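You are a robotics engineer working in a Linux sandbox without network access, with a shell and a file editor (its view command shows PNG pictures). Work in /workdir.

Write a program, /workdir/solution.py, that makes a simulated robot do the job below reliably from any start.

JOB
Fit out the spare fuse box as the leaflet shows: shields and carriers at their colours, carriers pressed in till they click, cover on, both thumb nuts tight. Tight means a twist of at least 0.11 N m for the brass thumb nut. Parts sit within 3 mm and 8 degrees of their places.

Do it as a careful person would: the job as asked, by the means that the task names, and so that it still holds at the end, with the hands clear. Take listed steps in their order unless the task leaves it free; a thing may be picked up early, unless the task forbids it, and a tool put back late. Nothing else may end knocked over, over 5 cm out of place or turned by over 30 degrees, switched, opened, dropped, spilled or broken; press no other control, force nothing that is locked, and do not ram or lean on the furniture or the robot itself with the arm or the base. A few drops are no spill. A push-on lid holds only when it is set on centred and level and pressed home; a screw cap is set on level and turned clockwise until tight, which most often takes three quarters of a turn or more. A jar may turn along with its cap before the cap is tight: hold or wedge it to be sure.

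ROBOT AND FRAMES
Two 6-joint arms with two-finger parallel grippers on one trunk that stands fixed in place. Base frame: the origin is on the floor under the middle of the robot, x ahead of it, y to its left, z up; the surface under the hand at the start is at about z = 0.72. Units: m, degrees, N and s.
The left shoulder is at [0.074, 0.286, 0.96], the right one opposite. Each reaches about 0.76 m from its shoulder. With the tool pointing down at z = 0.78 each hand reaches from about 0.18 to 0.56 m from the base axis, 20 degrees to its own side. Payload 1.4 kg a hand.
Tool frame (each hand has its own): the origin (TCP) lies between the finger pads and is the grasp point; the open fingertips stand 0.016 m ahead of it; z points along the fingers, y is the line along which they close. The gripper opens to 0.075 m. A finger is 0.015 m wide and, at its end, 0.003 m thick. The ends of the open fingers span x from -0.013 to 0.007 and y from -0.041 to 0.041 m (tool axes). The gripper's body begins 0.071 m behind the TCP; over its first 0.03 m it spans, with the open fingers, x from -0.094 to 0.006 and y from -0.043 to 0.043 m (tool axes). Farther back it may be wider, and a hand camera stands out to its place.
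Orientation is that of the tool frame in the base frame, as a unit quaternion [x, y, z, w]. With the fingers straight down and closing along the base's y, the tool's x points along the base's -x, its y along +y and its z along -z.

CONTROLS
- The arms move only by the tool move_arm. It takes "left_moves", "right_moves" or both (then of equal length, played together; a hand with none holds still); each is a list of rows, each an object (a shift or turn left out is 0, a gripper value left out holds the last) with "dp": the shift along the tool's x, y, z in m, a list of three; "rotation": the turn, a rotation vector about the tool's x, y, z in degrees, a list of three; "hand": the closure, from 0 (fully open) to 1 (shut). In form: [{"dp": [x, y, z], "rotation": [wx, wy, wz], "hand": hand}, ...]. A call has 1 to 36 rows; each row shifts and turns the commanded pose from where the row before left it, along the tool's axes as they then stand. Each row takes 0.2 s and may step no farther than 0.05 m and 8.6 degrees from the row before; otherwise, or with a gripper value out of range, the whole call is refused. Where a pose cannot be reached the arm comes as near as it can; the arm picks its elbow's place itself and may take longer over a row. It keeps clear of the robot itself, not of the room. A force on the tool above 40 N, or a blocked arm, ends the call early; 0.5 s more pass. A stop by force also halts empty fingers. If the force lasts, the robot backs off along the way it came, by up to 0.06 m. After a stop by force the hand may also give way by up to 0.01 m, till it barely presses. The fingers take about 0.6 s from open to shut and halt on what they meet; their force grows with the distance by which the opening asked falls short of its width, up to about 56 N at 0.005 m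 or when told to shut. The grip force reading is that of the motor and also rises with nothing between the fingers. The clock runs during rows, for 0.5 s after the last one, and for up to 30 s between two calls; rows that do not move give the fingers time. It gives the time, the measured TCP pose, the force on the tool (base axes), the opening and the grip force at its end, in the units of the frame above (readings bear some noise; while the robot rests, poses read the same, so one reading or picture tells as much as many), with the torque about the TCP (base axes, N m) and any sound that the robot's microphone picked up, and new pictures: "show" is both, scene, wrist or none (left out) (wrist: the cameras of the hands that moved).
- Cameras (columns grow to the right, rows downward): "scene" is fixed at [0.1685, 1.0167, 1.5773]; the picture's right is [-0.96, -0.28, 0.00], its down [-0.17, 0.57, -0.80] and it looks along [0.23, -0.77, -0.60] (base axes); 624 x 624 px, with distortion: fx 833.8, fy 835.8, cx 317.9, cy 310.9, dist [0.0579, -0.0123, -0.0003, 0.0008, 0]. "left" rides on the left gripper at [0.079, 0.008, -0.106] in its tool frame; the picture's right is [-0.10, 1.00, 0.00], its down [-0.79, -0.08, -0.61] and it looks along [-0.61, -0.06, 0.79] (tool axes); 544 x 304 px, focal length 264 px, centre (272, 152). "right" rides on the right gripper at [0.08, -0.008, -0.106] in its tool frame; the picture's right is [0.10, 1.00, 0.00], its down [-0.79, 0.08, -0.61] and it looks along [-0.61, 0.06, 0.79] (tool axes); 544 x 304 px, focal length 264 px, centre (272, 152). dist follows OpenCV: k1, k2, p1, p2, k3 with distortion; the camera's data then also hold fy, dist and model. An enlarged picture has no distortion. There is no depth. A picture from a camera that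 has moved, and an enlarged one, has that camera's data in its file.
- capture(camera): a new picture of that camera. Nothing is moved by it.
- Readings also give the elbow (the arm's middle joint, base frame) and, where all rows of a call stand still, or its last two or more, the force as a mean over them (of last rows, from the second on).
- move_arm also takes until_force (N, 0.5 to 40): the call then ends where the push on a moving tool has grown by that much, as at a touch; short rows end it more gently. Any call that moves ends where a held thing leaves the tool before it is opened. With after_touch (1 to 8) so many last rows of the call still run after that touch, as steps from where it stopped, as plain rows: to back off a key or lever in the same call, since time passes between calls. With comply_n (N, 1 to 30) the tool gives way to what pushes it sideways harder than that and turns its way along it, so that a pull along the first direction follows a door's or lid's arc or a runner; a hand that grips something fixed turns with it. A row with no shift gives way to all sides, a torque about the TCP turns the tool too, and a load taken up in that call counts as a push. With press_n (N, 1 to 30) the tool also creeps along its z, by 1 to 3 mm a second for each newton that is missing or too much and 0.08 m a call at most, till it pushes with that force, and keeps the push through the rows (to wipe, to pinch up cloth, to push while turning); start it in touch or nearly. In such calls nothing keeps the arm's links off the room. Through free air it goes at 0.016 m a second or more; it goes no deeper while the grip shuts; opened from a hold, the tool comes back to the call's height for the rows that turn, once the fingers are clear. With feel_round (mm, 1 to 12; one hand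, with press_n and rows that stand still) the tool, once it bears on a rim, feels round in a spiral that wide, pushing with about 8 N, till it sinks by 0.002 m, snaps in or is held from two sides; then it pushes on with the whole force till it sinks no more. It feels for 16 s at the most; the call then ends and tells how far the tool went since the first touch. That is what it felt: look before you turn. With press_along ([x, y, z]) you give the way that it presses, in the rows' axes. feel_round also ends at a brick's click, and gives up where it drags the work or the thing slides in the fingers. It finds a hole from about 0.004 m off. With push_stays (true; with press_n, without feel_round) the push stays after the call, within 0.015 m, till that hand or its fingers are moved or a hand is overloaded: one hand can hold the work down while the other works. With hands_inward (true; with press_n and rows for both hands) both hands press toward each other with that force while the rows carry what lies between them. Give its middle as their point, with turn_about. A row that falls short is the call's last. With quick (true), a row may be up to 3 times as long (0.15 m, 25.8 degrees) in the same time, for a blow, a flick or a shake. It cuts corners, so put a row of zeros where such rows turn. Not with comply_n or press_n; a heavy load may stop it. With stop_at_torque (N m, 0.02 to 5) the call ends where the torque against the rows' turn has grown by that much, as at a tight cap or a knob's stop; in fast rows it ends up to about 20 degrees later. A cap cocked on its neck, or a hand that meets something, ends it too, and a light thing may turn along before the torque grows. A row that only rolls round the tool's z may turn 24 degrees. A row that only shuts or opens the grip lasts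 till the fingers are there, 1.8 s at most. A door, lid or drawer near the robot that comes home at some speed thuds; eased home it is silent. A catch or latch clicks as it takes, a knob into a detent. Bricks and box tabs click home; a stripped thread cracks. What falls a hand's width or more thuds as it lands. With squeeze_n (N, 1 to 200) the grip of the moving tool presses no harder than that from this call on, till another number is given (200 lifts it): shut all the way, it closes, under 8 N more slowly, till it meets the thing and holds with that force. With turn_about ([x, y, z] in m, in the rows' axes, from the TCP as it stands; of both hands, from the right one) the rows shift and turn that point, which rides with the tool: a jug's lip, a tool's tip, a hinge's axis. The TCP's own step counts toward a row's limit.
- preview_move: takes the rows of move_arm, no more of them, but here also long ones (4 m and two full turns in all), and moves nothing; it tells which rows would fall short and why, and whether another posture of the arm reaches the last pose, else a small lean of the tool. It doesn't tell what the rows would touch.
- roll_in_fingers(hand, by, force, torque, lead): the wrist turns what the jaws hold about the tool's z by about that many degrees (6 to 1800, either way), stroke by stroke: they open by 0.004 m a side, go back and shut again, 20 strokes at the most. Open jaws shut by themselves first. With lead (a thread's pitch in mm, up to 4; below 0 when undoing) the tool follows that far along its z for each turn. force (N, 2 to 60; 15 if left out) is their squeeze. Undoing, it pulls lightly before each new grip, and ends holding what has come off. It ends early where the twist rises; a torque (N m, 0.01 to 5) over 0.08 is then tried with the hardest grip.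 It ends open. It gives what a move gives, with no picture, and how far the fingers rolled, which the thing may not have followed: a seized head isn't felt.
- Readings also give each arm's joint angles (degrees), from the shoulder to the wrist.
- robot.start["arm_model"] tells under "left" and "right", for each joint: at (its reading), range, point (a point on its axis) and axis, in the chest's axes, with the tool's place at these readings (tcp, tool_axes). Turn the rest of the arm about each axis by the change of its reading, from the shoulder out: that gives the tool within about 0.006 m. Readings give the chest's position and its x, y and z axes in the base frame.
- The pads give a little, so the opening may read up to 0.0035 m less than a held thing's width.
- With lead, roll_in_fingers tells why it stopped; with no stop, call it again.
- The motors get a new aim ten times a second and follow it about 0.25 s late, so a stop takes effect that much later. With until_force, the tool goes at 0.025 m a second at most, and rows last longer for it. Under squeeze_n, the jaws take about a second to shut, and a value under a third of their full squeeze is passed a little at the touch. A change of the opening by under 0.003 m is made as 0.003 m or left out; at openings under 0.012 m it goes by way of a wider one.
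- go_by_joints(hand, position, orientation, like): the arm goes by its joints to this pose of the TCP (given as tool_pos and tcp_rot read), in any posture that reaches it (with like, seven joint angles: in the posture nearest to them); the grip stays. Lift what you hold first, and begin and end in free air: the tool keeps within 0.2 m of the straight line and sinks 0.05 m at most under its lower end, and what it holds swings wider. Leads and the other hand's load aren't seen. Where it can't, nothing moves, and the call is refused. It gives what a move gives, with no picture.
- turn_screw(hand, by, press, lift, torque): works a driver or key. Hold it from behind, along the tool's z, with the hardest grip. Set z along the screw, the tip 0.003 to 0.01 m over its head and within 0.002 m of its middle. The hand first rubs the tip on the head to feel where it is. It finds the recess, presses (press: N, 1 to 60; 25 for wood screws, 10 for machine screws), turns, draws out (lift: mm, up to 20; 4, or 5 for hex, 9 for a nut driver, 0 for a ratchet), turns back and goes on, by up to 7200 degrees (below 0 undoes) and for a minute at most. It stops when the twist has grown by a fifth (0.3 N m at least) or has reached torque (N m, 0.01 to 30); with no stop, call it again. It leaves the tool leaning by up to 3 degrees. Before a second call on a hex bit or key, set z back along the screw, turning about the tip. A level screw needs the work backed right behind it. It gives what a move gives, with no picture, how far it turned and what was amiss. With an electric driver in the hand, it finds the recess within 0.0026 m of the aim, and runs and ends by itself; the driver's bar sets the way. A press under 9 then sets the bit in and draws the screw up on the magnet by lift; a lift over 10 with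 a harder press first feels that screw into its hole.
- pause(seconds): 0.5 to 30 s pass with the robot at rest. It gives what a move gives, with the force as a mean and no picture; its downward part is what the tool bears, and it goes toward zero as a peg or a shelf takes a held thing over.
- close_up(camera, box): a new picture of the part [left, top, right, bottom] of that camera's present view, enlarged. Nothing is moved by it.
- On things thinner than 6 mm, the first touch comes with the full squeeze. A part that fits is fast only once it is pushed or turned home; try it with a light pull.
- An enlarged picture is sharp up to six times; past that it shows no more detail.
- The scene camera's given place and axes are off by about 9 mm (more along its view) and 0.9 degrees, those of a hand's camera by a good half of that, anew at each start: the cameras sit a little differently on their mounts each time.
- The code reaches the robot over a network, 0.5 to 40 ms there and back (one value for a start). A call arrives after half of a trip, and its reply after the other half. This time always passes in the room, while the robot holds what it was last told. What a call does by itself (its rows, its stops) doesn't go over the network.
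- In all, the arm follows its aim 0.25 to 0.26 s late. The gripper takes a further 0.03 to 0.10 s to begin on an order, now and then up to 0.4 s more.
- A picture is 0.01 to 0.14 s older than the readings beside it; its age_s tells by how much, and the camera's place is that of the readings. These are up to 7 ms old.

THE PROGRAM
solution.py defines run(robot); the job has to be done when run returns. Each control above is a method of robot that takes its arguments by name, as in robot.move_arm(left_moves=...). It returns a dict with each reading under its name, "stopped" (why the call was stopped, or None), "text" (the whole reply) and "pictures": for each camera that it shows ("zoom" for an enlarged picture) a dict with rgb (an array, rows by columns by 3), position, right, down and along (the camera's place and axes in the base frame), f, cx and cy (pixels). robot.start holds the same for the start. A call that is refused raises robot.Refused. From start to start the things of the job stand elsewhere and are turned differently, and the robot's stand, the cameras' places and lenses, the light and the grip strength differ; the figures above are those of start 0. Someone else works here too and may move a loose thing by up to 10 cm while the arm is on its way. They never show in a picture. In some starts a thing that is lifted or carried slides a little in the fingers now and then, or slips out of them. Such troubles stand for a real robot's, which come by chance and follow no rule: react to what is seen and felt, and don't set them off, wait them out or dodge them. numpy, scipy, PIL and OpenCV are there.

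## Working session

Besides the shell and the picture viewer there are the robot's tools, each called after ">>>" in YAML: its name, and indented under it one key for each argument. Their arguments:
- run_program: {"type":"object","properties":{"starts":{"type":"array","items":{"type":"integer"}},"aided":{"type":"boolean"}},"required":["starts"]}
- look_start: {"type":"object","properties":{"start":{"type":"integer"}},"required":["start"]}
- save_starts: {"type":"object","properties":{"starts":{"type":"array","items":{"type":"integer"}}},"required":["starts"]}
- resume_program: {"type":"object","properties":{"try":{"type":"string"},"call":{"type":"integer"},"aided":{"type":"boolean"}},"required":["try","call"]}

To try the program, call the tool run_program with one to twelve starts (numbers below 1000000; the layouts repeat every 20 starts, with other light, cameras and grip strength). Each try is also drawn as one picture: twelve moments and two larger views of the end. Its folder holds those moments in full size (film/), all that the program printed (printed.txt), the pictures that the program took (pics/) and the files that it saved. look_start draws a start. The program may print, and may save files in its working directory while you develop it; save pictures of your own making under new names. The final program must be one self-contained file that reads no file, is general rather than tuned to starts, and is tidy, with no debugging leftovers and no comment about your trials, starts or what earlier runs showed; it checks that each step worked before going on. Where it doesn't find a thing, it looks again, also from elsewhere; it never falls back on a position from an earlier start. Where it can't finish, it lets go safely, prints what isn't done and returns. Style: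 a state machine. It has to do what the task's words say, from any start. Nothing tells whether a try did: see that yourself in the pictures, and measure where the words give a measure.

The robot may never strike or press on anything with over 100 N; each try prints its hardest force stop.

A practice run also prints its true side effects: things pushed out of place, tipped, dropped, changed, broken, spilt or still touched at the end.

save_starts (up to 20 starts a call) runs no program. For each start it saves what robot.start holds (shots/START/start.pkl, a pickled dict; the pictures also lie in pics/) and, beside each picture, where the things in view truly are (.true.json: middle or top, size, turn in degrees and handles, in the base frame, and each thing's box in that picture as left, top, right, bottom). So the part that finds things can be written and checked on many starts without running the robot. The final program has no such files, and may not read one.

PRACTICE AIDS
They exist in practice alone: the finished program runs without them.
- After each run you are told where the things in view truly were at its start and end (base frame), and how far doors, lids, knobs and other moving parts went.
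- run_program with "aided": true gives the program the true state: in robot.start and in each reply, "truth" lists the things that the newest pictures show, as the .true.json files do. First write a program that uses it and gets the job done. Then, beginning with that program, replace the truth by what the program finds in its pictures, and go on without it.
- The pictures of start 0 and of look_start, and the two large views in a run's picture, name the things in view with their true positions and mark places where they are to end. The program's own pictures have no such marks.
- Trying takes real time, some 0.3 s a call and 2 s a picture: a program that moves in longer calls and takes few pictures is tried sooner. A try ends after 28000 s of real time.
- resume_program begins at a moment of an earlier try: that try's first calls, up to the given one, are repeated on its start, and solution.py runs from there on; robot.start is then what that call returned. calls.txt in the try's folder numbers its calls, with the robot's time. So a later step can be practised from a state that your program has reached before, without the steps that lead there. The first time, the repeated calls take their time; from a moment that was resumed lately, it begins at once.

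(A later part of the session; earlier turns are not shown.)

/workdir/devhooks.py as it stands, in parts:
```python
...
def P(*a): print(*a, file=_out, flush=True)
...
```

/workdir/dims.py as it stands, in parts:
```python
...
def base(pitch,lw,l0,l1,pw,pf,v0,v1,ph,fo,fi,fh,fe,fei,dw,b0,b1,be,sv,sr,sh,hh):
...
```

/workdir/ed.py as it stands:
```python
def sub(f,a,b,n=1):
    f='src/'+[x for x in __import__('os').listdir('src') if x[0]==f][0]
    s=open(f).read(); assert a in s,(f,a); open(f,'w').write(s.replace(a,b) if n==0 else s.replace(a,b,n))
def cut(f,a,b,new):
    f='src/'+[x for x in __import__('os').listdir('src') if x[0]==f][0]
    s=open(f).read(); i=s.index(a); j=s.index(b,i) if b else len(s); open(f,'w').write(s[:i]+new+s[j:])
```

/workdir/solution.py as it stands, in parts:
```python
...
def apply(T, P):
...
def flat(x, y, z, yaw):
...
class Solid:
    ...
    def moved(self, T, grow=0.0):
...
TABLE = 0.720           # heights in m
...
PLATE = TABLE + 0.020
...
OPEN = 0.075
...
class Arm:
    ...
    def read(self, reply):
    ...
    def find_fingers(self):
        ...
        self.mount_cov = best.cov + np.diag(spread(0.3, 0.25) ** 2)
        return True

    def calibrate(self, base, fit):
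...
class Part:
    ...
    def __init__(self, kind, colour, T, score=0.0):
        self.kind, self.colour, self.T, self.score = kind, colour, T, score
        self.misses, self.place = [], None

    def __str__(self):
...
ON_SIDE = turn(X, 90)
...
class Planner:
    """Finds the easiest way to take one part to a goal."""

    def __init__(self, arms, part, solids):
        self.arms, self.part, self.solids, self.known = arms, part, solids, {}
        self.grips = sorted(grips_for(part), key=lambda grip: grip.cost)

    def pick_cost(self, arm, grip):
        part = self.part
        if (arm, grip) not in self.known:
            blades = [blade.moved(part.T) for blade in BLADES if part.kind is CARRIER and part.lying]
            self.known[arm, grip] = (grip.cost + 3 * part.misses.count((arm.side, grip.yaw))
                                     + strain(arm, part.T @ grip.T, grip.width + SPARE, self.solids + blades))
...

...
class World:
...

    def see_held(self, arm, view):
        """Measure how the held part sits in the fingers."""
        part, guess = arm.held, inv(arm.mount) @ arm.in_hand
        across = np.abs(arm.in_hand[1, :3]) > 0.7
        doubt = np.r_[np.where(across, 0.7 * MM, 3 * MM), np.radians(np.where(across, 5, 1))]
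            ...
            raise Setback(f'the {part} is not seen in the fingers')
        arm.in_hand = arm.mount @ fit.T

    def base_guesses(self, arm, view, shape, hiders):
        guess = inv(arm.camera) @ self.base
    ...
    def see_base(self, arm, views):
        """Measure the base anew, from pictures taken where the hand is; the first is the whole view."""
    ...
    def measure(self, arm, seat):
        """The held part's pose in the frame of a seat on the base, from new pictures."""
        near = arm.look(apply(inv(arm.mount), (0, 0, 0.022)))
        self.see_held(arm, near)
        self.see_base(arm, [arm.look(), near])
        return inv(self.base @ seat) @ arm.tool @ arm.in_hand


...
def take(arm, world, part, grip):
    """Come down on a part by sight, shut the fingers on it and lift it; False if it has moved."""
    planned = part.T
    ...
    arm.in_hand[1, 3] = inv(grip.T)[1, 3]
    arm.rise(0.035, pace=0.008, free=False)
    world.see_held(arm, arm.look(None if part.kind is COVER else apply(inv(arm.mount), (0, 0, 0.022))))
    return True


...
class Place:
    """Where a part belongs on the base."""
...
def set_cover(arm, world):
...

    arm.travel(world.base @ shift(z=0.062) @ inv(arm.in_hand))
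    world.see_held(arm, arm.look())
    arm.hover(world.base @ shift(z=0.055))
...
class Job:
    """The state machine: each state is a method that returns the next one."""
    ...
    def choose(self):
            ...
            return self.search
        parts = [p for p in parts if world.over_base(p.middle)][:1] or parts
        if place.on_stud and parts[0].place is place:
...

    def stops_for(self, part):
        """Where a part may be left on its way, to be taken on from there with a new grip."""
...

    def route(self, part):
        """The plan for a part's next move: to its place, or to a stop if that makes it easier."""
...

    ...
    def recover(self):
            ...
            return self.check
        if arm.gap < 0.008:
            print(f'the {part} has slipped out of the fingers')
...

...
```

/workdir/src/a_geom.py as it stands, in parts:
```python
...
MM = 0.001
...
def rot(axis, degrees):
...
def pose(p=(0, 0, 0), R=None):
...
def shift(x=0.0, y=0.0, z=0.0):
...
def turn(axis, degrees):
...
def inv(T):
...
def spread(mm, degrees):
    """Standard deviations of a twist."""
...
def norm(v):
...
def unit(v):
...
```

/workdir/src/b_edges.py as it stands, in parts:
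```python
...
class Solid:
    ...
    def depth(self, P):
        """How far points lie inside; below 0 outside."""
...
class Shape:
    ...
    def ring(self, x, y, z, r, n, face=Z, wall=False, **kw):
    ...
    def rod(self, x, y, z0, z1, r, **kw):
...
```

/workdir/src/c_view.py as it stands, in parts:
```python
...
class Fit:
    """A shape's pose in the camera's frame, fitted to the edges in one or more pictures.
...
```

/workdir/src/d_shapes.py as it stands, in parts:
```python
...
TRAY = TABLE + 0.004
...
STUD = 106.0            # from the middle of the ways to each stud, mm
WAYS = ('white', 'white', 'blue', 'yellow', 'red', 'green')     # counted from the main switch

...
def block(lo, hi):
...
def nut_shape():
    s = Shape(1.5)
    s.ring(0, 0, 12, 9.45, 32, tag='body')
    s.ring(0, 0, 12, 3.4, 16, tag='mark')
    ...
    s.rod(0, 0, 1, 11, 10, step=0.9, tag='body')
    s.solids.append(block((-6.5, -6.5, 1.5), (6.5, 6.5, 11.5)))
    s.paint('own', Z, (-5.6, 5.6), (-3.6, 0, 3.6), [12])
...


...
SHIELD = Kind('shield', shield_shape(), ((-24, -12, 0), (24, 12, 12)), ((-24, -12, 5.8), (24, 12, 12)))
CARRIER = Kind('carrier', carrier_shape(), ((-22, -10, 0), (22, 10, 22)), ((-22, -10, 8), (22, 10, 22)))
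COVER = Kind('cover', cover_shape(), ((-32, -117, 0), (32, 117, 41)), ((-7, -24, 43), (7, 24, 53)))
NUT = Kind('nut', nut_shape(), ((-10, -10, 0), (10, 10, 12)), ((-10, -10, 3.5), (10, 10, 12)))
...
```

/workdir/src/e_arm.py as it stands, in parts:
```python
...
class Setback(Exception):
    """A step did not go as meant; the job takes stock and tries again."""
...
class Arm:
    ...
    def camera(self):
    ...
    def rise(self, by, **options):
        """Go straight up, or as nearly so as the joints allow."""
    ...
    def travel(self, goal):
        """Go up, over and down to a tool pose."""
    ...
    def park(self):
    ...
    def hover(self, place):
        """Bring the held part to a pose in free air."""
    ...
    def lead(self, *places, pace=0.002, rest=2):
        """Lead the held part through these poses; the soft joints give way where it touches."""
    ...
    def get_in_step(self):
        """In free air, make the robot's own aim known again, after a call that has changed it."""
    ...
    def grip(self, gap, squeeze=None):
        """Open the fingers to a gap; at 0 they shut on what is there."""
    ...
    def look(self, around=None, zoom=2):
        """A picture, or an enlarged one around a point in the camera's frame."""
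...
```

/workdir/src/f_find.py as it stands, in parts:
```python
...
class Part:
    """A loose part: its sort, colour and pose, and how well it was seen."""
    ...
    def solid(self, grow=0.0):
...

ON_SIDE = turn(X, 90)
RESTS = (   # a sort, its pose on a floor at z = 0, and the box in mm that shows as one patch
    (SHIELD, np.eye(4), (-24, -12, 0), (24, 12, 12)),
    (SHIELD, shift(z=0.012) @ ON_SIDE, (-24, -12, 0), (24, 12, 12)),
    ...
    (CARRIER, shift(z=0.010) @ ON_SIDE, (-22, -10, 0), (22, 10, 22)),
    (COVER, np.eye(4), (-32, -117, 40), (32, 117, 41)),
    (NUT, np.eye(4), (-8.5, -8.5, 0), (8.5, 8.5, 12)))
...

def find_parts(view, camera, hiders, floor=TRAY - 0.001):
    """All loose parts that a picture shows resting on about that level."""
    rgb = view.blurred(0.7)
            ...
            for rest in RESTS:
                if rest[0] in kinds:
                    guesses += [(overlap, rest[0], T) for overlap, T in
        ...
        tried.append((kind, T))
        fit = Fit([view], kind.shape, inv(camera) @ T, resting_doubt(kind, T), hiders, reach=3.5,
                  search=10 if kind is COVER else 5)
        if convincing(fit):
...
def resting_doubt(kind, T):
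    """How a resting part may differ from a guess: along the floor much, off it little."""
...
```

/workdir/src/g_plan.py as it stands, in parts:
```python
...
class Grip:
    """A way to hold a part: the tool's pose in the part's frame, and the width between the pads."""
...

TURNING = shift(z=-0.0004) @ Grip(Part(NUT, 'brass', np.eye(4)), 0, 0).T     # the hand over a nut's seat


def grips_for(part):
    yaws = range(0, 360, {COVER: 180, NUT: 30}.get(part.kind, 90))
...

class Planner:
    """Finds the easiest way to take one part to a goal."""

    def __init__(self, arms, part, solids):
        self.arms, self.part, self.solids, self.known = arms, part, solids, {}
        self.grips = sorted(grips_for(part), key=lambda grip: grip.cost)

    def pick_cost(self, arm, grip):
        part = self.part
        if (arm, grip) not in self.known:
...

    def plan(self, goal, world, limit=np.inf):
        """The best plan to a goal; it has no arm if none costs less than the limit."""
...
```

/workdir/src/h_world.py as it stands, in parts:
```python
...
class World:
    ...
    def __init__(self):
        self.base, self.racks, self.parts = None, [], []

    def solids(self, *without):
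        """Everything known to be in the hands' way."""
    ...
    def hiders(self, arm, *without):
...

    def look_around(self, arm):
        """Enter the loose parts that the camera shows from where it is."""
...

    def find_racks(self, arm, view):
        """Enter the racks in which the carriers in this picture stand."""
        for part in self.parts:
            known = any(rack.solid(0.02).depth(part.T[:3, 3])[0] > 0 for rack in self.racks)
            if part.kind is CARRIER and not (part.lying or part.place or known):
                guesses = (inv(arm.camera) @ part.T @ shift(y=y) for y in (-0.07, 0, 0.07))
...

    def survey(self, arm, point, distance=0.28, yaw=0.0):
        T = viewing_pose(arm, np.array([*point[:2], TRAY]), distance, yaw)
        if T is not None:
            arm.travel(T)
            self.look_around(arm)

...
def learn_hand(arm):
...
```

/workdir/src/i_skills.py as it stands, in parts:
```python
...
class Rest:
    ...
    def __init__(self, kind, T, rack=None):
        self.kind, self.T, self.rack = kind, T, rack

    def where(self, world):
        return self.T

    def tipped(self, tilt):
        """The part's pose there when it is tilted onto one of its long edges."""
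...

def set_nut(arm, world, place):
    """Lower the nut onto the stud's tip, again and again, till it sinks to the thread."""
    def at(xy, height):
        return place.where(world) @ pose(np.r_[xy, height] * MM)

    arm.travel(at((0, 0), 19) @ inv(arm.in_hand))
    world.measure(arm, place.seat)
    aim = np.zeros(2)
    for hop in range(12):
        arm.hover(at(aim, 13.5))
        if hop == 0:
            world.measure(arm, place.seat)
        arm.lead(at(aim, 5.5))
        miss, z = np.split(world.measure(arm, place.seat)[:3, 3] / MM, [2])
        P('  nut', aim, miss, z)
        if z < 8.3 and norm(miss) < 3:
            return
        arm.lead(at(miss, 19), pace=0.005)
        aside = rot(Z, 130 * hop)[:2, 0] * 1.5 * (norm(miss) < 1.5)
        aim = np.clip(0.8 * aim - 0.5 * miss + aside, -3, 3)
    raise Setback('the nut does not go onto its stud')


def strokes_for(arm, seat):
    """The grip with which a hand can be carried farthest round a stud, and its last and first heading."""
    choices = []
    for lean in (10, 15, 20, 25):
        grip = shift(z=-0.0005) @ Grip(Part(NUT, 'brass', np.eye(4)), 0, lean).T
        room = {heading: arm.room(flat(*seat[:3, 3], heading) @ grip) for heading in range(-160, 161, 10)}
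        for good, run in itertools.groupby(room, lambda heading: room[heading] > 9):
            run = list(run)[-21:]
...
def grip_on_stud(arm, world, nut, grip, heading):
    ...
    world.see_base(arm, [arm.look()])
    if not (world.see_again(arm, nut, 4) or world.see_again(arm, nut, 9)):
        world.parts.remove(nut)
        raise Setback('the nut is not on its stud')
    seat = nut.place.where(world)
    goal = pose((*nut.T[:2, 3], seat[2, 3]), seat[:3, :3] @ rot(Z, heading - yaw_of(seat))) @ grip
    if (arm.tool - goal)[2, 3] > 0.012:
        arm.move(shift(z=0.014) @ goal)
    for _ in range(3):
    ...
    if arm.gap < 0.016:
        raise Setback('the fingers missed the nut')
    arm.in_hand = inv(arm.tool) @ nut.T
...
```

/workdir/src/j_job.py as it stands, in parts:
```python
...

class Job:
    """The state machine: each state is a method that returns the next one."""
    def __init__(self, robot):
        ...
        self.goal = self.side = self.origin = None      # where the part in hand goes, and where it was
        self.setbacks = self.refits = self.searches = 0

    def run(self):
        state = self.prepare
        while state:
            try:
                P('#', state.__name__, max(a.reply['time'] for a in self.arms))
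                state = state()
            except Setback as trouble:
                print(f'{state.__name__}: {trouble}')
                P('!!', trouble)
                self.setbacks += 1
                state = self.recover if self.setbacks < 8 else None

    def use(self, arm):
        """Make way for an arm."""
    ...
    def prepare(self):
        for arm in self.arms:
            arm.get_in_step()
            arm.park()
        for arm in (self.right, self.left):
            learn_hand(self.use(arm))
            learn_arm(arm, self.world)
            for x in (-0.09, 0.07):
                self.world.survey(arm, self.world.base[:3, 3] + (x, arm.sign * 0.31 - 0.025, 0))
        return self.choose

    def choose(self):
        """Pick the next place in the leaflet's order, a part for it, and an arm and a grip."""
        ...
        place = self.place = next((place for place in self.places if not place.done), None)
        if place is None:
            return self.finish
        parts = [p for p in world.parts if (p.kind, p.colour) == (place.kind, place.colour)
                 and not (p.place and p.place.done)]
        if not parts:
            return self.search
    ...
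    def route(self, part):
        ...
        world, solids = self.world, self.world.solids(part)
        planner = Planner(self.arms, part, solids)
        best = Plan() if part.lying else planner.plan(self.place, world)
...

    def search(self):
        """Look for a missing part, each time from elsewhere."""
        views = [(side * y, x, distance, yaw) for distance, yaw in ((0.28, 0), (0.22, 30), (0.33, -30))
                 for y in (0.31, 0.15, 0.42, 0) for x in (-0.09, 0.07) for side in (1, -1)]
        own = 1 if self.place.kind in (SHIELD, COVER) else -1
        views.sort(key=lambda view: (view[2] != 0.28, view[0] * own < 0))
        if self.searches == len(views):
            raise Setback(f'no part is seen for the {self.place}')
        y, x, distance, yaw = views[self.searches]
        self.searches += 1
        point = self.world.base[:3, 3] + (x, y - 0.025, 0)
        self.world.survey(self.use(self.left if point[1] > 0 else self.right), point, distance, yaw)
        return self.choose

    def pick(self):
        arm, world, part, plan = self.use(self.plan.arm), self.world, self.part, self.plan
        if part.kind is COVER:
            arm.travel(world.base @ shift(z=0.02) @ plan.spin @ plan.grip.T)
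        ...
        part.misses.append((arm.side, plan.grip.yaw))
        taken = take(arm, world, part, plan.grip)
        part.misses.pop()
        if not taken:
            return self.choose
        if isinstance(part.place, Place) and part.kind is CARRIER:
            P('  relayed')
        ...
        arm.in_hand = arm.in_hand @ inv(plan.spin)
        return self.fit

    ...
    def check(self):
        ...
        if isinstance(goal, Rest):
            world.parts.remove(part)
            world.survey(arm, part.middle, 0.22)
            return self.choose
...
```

```bash
cd /workdir && python3 - <<'EOF'
from ed import *
cut('d',"    s.ring(0, 0, 12, 9.45, 32","    s.solids.append(block((-6.5",'''    s.ring(0, 0, 12.1, 9.55, 32, tag='body')
    s.ring(0, 0, 12.1, 3.43, 16, tag='mark')
    s.ring(0, 0, 1, 10.1, 32, face=-Z, wall=True, outline=True, tag='body')
    s.rod(0, 0, 1, 11, 10.1, step=0.9, tag='body')
''')
cut('i','def set_nut(','def strokes_for','''def set_nut(arm, world, place):
    """Lower the nut onto the stud's tip, again and again, till it sinks to the thread.

    It is first stood there off centre: the tip's height shows how the camera errs along its sight.
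    """
    def at(xy, height):
        return place.where(world) @ pose((np.r_[xy, height] + error) * MM)

    aim, error, on_tip = np.zeros(2), np.zeros(3), -np.inf
    arm.travel(at(aim, 21) @ inv(arm.in_hand))
    world.measure(arm, place.seat)
    sight = (inv(place.where(world)) @ arm.camera)[:3, 3]
    aside = 4.5 * unit(np.cross(sight, Z))[:2]
    for hop in range(14):
        arm.hover(at(aim + aside, 13.5 if hop else 16))
        arm.lead(at(aim + aside, 3))
        seen = world.measure(arm, place.seat)[:3, 3] / MM
        on_tip = max(on_tip, seen[2])
        error = sight / sight[2] * (on_tip - TIP)
        *miss, z = seen - error
        P('  nut', aim, aside, seen, seen - error)
        if z < TIP - 1.6 and norm(miss) < 2.5:
            return
        arm.lead(at(miss, 19), pace=0.005)
        aim = np.clip(aim - 0.5 * (miss - aside), -3, 3)
        aside = rot(Z, 130 * hop)[:2, 0] * 1.3 * (norm(miss) < 1.3)
    raise Setback('the nut does not go onto its stud')


''')
sub('d',"WAYS = (","TIP = 9.0               # the studs stand so many mm out of the cover\nWAYS = (")
cut('i',"    if not (world.see_again(arm, nut, 4) or world.see_again(arm, nut, 9)):","    goal = pose((*nut.T",'''    seat = nut.place.where(world)
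    if not (world.see_again(arm, nut, 4) or world.see_again(arm, nut, 9)):
        nut.T = seat @ shift(z=nut.place.height(world, nut))
''')
sub('i',"""        raise Setback('the fingers missed the nut')""","""        world.lose(nut)
        raise Setback('the nut is not on its stud')""")
sub('i',"""            world.parts.remove(part)
            arm.rise(0.05""","""            world.lose(part)
            arm.rise(0.05""")
sub('i',"""        self.kind, self.T, self.rack = kind, T, rack

""","""        self.kind, self.T, self.rack = kind, T, rack

    def __str__(self):
        return 'rack' if self.rack else 'table'

""")
sub('g',"TURNING = shift(z=-0.0004) @ Grip(Part(NUT, 'brass', np.eye(4)), 0, 0).T     # the hand over a nut's seat\n\n\n","")
# world: lost parts
sub('h',"self.base, self.racks, self.parts = None, [], []\n","self.base, self.racks, self.parts = None, [], []\n        self.lost_at = None\n")
cut('h',"    def look_around(","    def find_racks",'''    def rack_at(self, point):
        return next((rack for rack in self.racks if rack.solid(0.02).depth(point)[0] > 0), None)

    def lose(self, part):
        self.parts.remove(part)
        self.lost_at = part.middle

    def look_around(self, arm, wanted=None):
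        """Enter the loose parts that the camera shows; a wanted one may also lie on top of something."""
        view = arm.look()
        for new in find_parts(view, arm.camera, arm.hiders()):
            same = [p for p in self.parts if norm(p.middle - new.middle) < 0.018]
            if self.over_base(new.middle) or any(p.place or p is arm.held for p in same):
                continue
            if same and str(same[0]) == str(new) and same[0].lying == new.lying:
                same[0].T, same[0].score = new.T, max(new.score, same[0].score)
            elif not same or new.score > same[0].score - 0.05:
                self.parts = [p for p in self.parts if p not in same] + [new]
        if wanted and not self.loose(wanted):
            eye = arm.camera[:3, 3]
            fitted = [p.middle - eye for p in self.parts if (p.kind, p.colour) == (wanted.kind, wanted.colour)]
            found = [p for floor in FLOORS for p in find_parts(view, arm.camera, arm.hiders(), floor, wanted.kind)
                     if p.colour == wanted.colour
                     and all(norm(np.cross(unit(p.middle - eye), other)) > 0.012 for other in fitted)]
            self.parts += sorted(found, key=lambda p: p.score)[-1:]
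        self.find_racks(arm, view)

    def loose(self, place):
        """The parts that could fill a place."""
        return [p for p in self.parts
                if (p.kind, p.colour) == (place.kind, place.colour) and not (p.place and p.place.done)]

''')
sub('h',"""            known = any(rack.solid(0.02).depth(part.T[:3, 3])[0] > 0 for rack in self.racks)
            if part.kind is CARRIER and not (part.lying or part.place or known):""","""            if part.kind is CARRIER and not (part.lying or self.over_base(part.middle) or self.rack_at(part.T[:3, 3])):""")
sub('h',"""    def survey(self, arm, point, distance=0.28, yaw=0.0):""","""    def survey(self, arm, point, distance=0.28, yaw=0.0, wanted=None):""")
sub('h',"""            arm.travel(T)
            self.look_around(arm)""","""            arm.travel(T)
            self.look_around(arm, wanted)""")
sub('f','''def find_parts(view, camera, hiders, floor=TRAY - 0.001):
    """All loose parts that a picture shows resting on about that level."""''','''def find_parts(view, camera, hiders, floor=TRAY - 0.001, fallen=None):
    """All loose parts that a picture shows resting on about that level, or fallen ones of one sort."""''')
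sub('f',"if rest[0] in kinds:","if rest[0] in kinds and fallen in (None, rest[0]):")
sub('f',"""        fit = Fit([view], kind.shape, inv(camera) @ T, resting_doubt(kind, T), hiders, reach=3.5,
                  search=10 if kind is COVER else 5)""","""        doubt = spread(8, 6) if fallen else resting_doubt(kind, T)
        fit = Fit([view], kind.shape, inv(camera) @ T, doubt, hiders, reach=3.5, search=10 if kind is COVER else 5)""")
sub('f',"""    (COVER, np.eye(4), (-32""","""    (CARRIER, shift(z=0.022) @ turn(X, 180), (-22, -10, 0), (22, 10, 22)),
    (COVER, np.eye(4), (-32""")
sub('f',"ON_SIDE = turn(X, 90)\n","ON_SIDE = turn(X, 90)\nFLOORS = TRAY + np.arange(0, 0.06, 0.014)       # levels on which a fallen part may come to lie\n")
# planner for a held part
cut('g',"class Planner:","    def pick_cost",'''class Planner:
    """Finds the easiest way to take one part to a goal; with a grip given, it is held that way."""

    def __init__(self, arms, part, solids, grip=None):
        self.arms, self.part, self.solids = arms, part, solids
        self.grips = [grip] if grip else sorted(grips_for(part), key=lambda grip: grip.cost)
        self.known = {(arms[0], grip): 0.0}

''')
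cut('j',"    def run(self):","    def use(",'''    def run(self):
        state = self.prepare
        while state:
            try:
                P('#', state.__name__, max(a.reply['time'] for a in self.arms))
                state = state()
            except Setback as trouble:
                print(f'{state.__name__}: {trouble}')
                P('!!', trouble)
                self.setbacks += 1
                state = self.recover if self.setbacks < PATIENCE + 4 else self.report

''')
sub('j',"class Job:","PATIENCE = 12           # setbacks in a row, after which the job is given up\n\n\nclass Job:")
sub('j',"""        for arm in self.arms:
            arm.get_in_step()
            arm.park()
        for arm in (self.right, self.left):
            learn_hand(self.use(arm))
""","""        for arm in self.arms:
            self.arm = arm
            arm.get_in_step()
            arm.park()
        self.arm = None
        for arm in (self.right, self.left):
            learn_hand(self.use(arm))
""")
sub('j',"""        return self.choose

    def choose(self):""","""        self.prepared = True
        return self.choose

    def choose(self):""")
sub('j',"        self.setbacks = self.refits = self.searches = 0\n","        self.setbacks = self.refits = self.searches = 0\n        self.prepared = False\n")
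sub('j',"""        if place is None:
            return self.finish
        parts = [p for p in world.parts if (p.kind, p.colour) == (place.kind, place.colour)
                 and not (p.place and p.place.done)]
""","""        if place is None or self.setbacks >= PATIENCE:
            return self.finish
        if not self.prepared:
            return self.prepare
        parts = world.loose(place)
""")
cut('j',"    def search(self):","    def pick(",'''    def search(self):
        """Look for a missing part, each time from elsewhere: round where it was lost, then all over."""
        world, own = self.world, 1 if self.place.kind in (SHIELD, COVER) else -1
        sights = (0.28, 0), (0.22, 30), (0.33, -30)
        views = [(world.lost_at, sight) for sight in sights if world.lost_at is not None]
        views += [(world.base[:3, 3] + (x, side * y - 0.025, 0), sight) for sight in sights for side in (own, -own)
                  for y in (0.31, 0.15, 0.42, 0) for x in (-0.09, 0.07)]
        if self.searches == len(views):
            print(f'no part is seen for the {self.place}')
            return self.finish
        point, (distance, yaw) = views[self.searches]
        self.searches += 1
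        arm = self.arm if abs(point[1]) < 0.1 else self.left if point[1] > 0 else self.right
        world.survey(self.use(arm), point, distance, yaw, self.place)
        return self.choose

''')
cut('j',"        if isinstance(part.place, Place) and part.kind is CARRIER:","        return self.fit",'''        rack = world.rack_at(part.T[:3, 3]) if part.kind is CARRIER and not part.lying else None
        self.origin = part.place or Rest(part.kind, stood, rack)
        part.place, world.lost_at, self.refits, self.searches = None, None, 0, 0
        arm.in_hand = arm.in_hand @ inv(plan.spin)
''')
sub('j',"""        taken = take(arm, world, part, plan.grip)
        part.misses.pop()
        if not taken:
            return self.choose
""","""        taken = take(arm, world, part, plan.grip)
        part.misses.pop()
        if not taken:
            return self.choose
""")
EOF
grep -n "def pick" -A22 src/j_job.py
```

```text
135:    def pick(self):
136-        arm, world, part, plan = self.use(self.plan.arm), self.world, self.part, self.plan
137-        if part.kind is COVER:
138-            arm.travel(world.base @ shift(z=0.02) @ plan.spin @ plan.grip.T)
139-            world.see_base(arm, [arm.look()])
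140-        part.misses.append((arm.side, plan.grip.yaw))
141-        taken = take(arm, world, part, plan.grip)
142-        part.misses.pop()
143-        if not taken:
144-            return self.choose
145-        rack = world.rack_at(part.T[:3, 3]) if part.kind is CARRIER and not part.lying else None
146-        self.origin = part.place or Rest(part.kind, stood, rack)
147-        part.place, world.lost_at, self.refits, self.searches = None, None, 0, 0
148-        arm.in_hand = arm.in_hand @ inv(plan.spin)
149-        return self.fit
150-
151-    def fit(self):
152-        """Bring the held part to its goal and leave it there."""
153-        arm, world, goal = self.arm, self.world, self.goal
154-        if isinstance(goal, Rest) and goal.rack:
155-            set_in_rack(arm, world, goal, self.side)
156-        elif isinstance(goal, Rest):
157-            set_down(arm, goal.tipped(self.side))
```

```bash
cd /workdir && python3 - <<'EOF'
from ed import *
sub('i','''    """Come down on a part by sight, shut the fingers on it and lift it; False if it has moved."""''','''    """Come down on a part by sight and shut the fingers on it; False if it has moved."""''')
sub('i','''    arm.rise(0.035, pace=0.008, free=False)
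    world.see_held(arm, arm.look(None if part.kind is COVER else apply(inv(arm.mount), (0, 0, 0.022))))
    return True
''','''    return True
''')
cut('h',"    def look_around(","    def find_racks",'''    def parts_for(self, place):
        return [p for p in self.parts if (p.kind, p.colour) == (place.kind, place.colour)]

    def look_around(self, arm, wanted=None):
        """Enter the loose parts that the camera shows; a wanted one may also lie on top of something."""
        view, eye, known = arm.look(), arm.camera[:3, 3], wanted and self.parts_for(wanted)
        for new in find_parts(view, arm.camera, arm.hiders()):
            same = [p for p in self.parts if norm(p.middle - new.middle) < 0.018]
            if self.over_base(new.middle) or any(p.place or p is arm.held for p in same):
                continue
            if same and str(same[0]) == str(new) and same[0].lying == new.lying:
                same[0].T, same[0].score = new.T, max(new.score, same[0].score)
            elif not same or new.score > same[0].score - 0.05:
                self.parts = [p for p in self.parts if p not in same] + [new]
        if wanted and len(self.parts_for(wanted)) <= len(known):
            found = [p for floor in FLOORS for p in find_parts(view, arm.camera, arm.hiders(), floor, wanted.kind)
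                     if p.colour == wanted.colour
                     and all(norm(np.cross(unit(p.middle - eye), k.middle - eye)) > 0.012 for k in known)]
            self.parts += sorted(found, key=lambda p: p.score)[-1:]
        self.find_racks(arm, view)

''')
sub('h','''    def see_held(self, arm, view):
        """Measure how the held part sits in the fingers; it may have slid or pivoted there."""
        part, back = arm.held, inv(arm.mount)
''','''    def see_held(self, arm):
        """Measure how the held part sits in the fingers, where it may have slid; gives the picture."""
        part, back = arm.held, inv(arm.mount)
        view = arm.look(None if part.kind is COVER else apply(back, (0, 0, 0.022)))
''')
sub('h',"        arm.in_hand = arm.mount @ fit.T\n","        arm.in_hand = arm.mount @ fit.T\n        return view\n")
sub('h',"""        near = arm.look(apply(inv(arm.mount), (0, 0, 0.022)))
        self.see_held(arm, near)
""","""        near = self.see_held(arm)
""")
sub('i',"""        near = arm.look(apply(inv(arm.mount), (0, 0, 0.022)))
        world.see_held(arm, near)
""","""        near = world.see_held(arm)
""")
sub('i',"world.see_held(arm, arm.look())","world.see_held(arm)",0)
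cut('j',"        parts = world.loose(place)","        parts = [p for p in parts if world.over_base",'''        parts = world.parts_for(place)
        needed = sum((p.kind, p.colour) == (place.kind, place.colour) for p in self.places)
        if len(parts) < needed and self.searches < len(self.search_views()):
            return self.search
        parts = [p for p in parts if not (p.place and p.place.done)]
        if not parts:
            print(f'no part is seen for the {place}')
            return self.finish
''')
cut('j',"    def search(self):","    def fit(",'''    def search_views(self):
        """Where to look for a missing part: round where it was lost, then all over."""
        world, own = self.world, 1 if self.place.kind in (SHIELD, COVER) else -1
        sights = (0.28, 0), (0.22, 30), (0.33, -30)
        views = [(world.lost_at, *sight) for sight in sights if world.lost_at is not None]
        return views + [(world.base[:3, 3] + (x, side * y - 0.025, 0), *sight) for sight in sights
                        for side in (own, -own) for y in (0.31, 0.15, 0.42, 0) for x in (-0.09, 0.07)]

    def search(self):
        point, distance, yaw = self.search_views()[self.searches]
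        self.searches += 1
        arm = self.arm if abs(point[1]) < 0.1 else self.left if point[1] > 0 else self.right
        self.world.survey(self.use(arm), point, distance, yaw, self.place)
        return self.choose

    def pick(self):
        arm, world, part, plan = self.use(self.plan.arm), self.world, self.part, self.plan
        if part.kind is COVER:
            arm.travel(world.base @ shift(z=0.02) @ plan.spin @ plan.grip.T)
            world.see_base(arm, [arm.look()])
        part.misses.append((arm.side, plan.grip.yaw))
        taken = take(arm, world, part, plan.grip)
        part.misses.pop()
        if not taken:
            return self.choose
        rack = world.rack_at(part.T[:3, 3]) if part.kind is CARRIER and not part.lying else None
        self.origin, part.place = part.place or Rest(part.kind, part.T, rack), None
        self.refits = self.searches = 0
        arm.in_hand = arm.in_hand @ inv(plan.spin)
        arm.rise(0.035, pace=0.008, free=False)
        world.see_held(arm)
        return self.fit

''')
sub('j',"""            world.parts.remove(part)
            world.survey(arm, part.middle, 0.22)
""","""            world.lose(part)
            world.survey(arm, part.middle, 0.22)
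""")
sub('j',"""            world.parts.remove(part)
            raise Setback(f'the {part} is not where""","""            world.lose(part)
            raise Setback(f'the {part} is not where""")
cut('j',"        if arm.gap < 0.008:",None,'''        if arm.gap > 0.008:
            return self.replan
        print(f'the {part} has slipped out of the fingers')
        part.T, arm.held = arm.tool @ arm.in_hand, None
        world.lose(part)
        arm.grip(OPEN)
        return self.choose

    def replan(self):
        """Try the goal again with the part as it is now held; failing that, put the part down."""
        arm, world, grip = self.arm, self.world, self.plan.grip
        self.refits += 1
        goals = [self.goal] * (self.refits % 3 > 0 and self.setbacks < PATIENCE) + [self.origin] * (self.refits < 6)
        goals += self.table_stops(self.part, self.part.kind is CARRIER)
        grip.T = inv(arm.in_hand)
        planner = Planner([arm], self.part, world.solids(self.part), grip)
        for goal in goals:
            plan = planner.plan(goal, world)
            if plan.arm:
                self.goal, self.side, arm.in_hand = goal, plan.side, arm.in_hand @ inv(plan.spin)
                P('==', self.part, '-->', goal, plan.cost)
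                break
        return self.fit

    def finish(self):
        self.arm.park()
        return self.report

    def report(self):
        for place in self.places:
            if not place.done:
                print(f'not done: the {place}')


def run(robot):
    Job(robot).run()
''')
cut('j',"    def stops_for(","    def route(",'''    def vacant(self, rests, part):
        others = [p.T for p in self.world.parts if p is not part]
        return [rest for rest in rests if all(norm((T - rest.T)[:2, 3]) > 0.05 for T in others)]

    def table_stops(self, part):
        """Free spots on the table in front of the base; a carrier is laid there on its side."""
        stance = shift(z=0.01) @ ON_SIDE if part.kind is CARRIER else np.eye(4)
        return self.vacant([Rest(part.kind, self.world.base @ flat(-0.115, y * MM, TABLE - PLATE, yaw) @ stance)
                            for y in (-50, 40) for yaw in (-90, -45, -135, 0, 180)], part)

    def stops_for(self, part):
        """Where a part may be left on its way, to be taken on from there with a new grip."""
        if part.lying:
            racks = [Rest(CARRIER, rack.T @ shift(y=y * MM), rack)
                     for rack in self.world.racks for y in (0, 70, -70) if part.kind is CARRIER]
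            return self.vacant(racks, part) + self.table_stops(part)
        if part.place or part.kind is COVER:
            return []
        if part.kind is NUT:
            return [Place(NUT, 'brass', y, 41) for y in (-70, 70)]
        return [p for p in self.places if p.kind is part.kind and not p.done and p is not self.place]

''')
sub('j',"self.table_stops(self.part, self.part.kind is CARRIER)","self.table_stops(self.part)")
sub('j',"n = len","n = len") if False else None
EOF
cat build.py; python3 build.py devhooks.py && python3 -m pyflakes solution.py | head
```

```text
import sys
from dev import source
s=source()
for f in sys.argv[1:]: s+='\n\n'+open(f).read()
compile(s,'solution.py','exec'); open('/workdir/solution.py','w').write(s)
python3.13: No module named pyflakes
```

```bash
cd /workdir && python3 - <<'EOF'
from ed import *
sub('g','''    """Finds the easiest way to take one part to a goal; with a grip given, it is held that way."""

    def __init__(self, arms, part, solids, grip=None):
        self.arms, self.part, self.solids = arms, part, solids
''','''    """Finds the easiest way to take one part to a goal.

    `misses` are the hands and grips that have failed on it; with a `grip` given, it is held that way.
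    """

    def __init__(self, arms, part, solids, misses=(), grip=None):
        self.arms, self.part, self.solids, self.misses = arms, part, solids, misses
''')
sub('g',"3 * part.misses.count((arm.side, grip.yaw))","self.misses.count((arm.side, grip.yaw)) ** 2")
sub('f',"""        self.misses, self.place = [], None
""","""        self.place = None
""")
sub('j',"planner = Planner(self.arms, part, solids)","planner = Planner(self.arms, part, solids, self.misses)")
sub('j',"world.solids(self.part), grip)","world.solids(self.part), grip=grip)")
sub('j',"""        part.misses.append((arm.side, plan.grip.yaw))
        taken = take(arm, world, part, plan.grip)
        part.misses.pop()
        if not taken:
            return self.choose
""","""        self.misses.append((arm.side, plan.grip.yaw))
        if not take(arm, world, part, plan.grip):
            self.setbacks += 0.5
            return self.choose
""")
sub('j',"""        self.refits = self.searches = 0
        arm.in""","""        self.refits, self.searches, self.misses = 0, 0, []
        arm.in""")
sub('j',"        self.prepared = False\n","        self.prepared, self.misses = False, []\n")
sub('j',"""        return self.vacant([Rest(part.kind, self.world.base @ flat(-0.115, y * MM, TABLE - PLATE, yaw) @ stance)
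                            for y in (-50, 40) for yaw in (-90, -45, -135, 0, 180)], part)""","""        yaws = (0,) if part.kind is COVER else (-90, -45, -135, 0, 180)
        return self.vacant([Rest(part.kind, self.world.base @ flat(-0.115, y * MM, TABLE - PLATE, yaw) @ stance)
                            for y in (-50, 40) for yaw in yaws], part)""")
EOF
cat > lint.py <<'EOF'
import ast,builtins,sys,symtable
src=open('solution.py').read(); t=symtable.symtable(src,'s','exec')
g={s.get_name() for s in t.get_symbols() if s.is_assigned() or s.is_imported() or s.is_namespace()}|set(dir(builtins))
used=set()
def walk(t):
    for s in t.get_symbols():
        if s.is_referenced() and s.is_global():
            used.add(s.get_name())
            if s.get_name() not in g: print('undefined',s.get_name(),'in',t.get_name())
        if t.get_type()=='function' and s.is_local() and s.is_assigned() and not s.is_referenced() and s.get_name()!='_' and not any(s.get_name() in [x.get_name() for x in c.get_symbols()] for c in t.get_children()): print('unused local',s.get_name(),'in',t.get_name())
    for c in t.get_children(): walk(c)
walk(t)
print('unused globals',g-set(dir(builtins))-used)
tree=ast.parse(src); attrs={n.attr for n in ast.walk(tree) if isinstance(n,ast.Attribute) and isinstance(n.ctx,ast.Load)}
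print('unused methods',[f.name for c in tree.body if isinstance(c,ast.ClassDef) for f in c.body if isinstance(f,ast.FunctionDef) and f.name not in attrs and f.name[:2]!='__'])
print('unused attrs',{n.attr for n in ast.walk(tree) if isinstance(n,ast.Attribute) and isinstance(n.ctx,ast.Store)}-attrs)
EOF
python3 build.py devhooks.py; python3 lint.py; sed -n 1,75p src/j_job.py
```

```text
unused local width in __init__
unused local side in finger_sections
unused local z in hand_points
unused local far in hand_points
unused local thick in hand_points
unused local shape in find_fingers
unused local view in find_fingers
unused local ray in find_fingers
unused local overlap in patch_guesses
unused local slides in patch_guesses
unused local back in hiders
unused local across in raster
unused local E in lead
unused local others in vacant
unused local stance in table_stops
unused local yaws in table_stops
unused local world in search_views
unused local own in search_views
unused globals {'run', '_time'}
unused methods []
unused attrs set()


# ---------------------------------------------------------------- the job

PATIENCE = 12           # setbacks in a row, after which the job is given up


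class Job:
    """The state machine: each state is a method that returns the next one."""

    def __init__(self, robot):
        self.arms = self.left, self.right = Arm(robot, 'left'), Arm(robot, 'right')
        self.world = World()
        self.places = [Place(SHIELD, WAYS[way], way_y(way), 0, way) for way in (0, 1, 2, 5, 4, 3)]
        self.places += [Place(CARRIER, WAYS[way], way_y(way), 12, way) for way in (5, 4, 3, 2, 1, 0)]
        self.places += [Place(COVER, 'cream', 0, 0)]
        self.places += [Place(NUT, 'brass', side * STUD, 41) for side in (1, -1)]
        self.arm = self.part = self.place = self.plan = None
        self.goal = self.side = self.origin = None      # where the part in hand goes, and where it was
        self.setbacks = self.refits = self.searches = 0
        self.prepared, self.misses = False, []

    def run(self):
        state = self.prepare
        while state:
            try:
                P('#', state.__name__, max(a.reply['time'] for a in self.arms))
                state = state()
            except Setback as trouble:
                print(f'{state.__name__}: {trouble}')
                P('!!', trouble)
                self.setbacks += 1
                state = self.recover if self.setbacks < PATIENCE + 4 else self.report

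    def use(self, arm):
        """Make way for an arm."""
        if self.arm not in (None, arm):
            self.arm.park()
        self.arm = arm
        return arm

    def prepare(self):
        for arm in self.arms:
            self.arm = arm
            arm.get_in_step()
            arm.park()
        self.arm = None
        for arm in (self.right, self.left):
            learn_hand(self.use(arm))
            learn_arm(arm, self.world)
            for x in (-0.09, 0.07):
                self.world.survey(arm, self.world.base[:3, 3] + (x, arm.sign * 0.31 - 0.025, 0))
        self.prepared = True
        return self.choose

    def choose(self):
        """Pick the next place in the leaflet's order, a part for it, and an arm and a grip."""
        world = self.world
        place = self.place = next((place for place in self.places if not place.done), None)
        if place is None or self.setbacks >= PATIENCE:
            return self.finish
        if not self.prepared:
            return self.prepare
        parts = world.parts_for(place)
        needed = sum((p.kind, p.colour) == (place.kind, place.colour) for p in self.places)
        if len(parts) < needed and self.searches < len(self.search_views()):
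            return self.search
        parts = [p for p in parts if not (p.place and p.place.done)]
        if not parts:
            print(f'no part is seen for the {place}')
            return self.finish
        parts = [p for p in parts if world.over_base(p.middle)][:1] or parts
        if place.on_stud and parts[0].place is place:
            self.part, self.goal = parts[0], place
            return self.tighten
```

```bash
cd /workdir && python3 - <<'EOF'
from ed import *
sub('j',"            except Setback as trouble:","            except (Setback, self.left.robot.Refused) as trouble:")
EOF
python3 build.py devhooks.py
```

```text
(no output)
```

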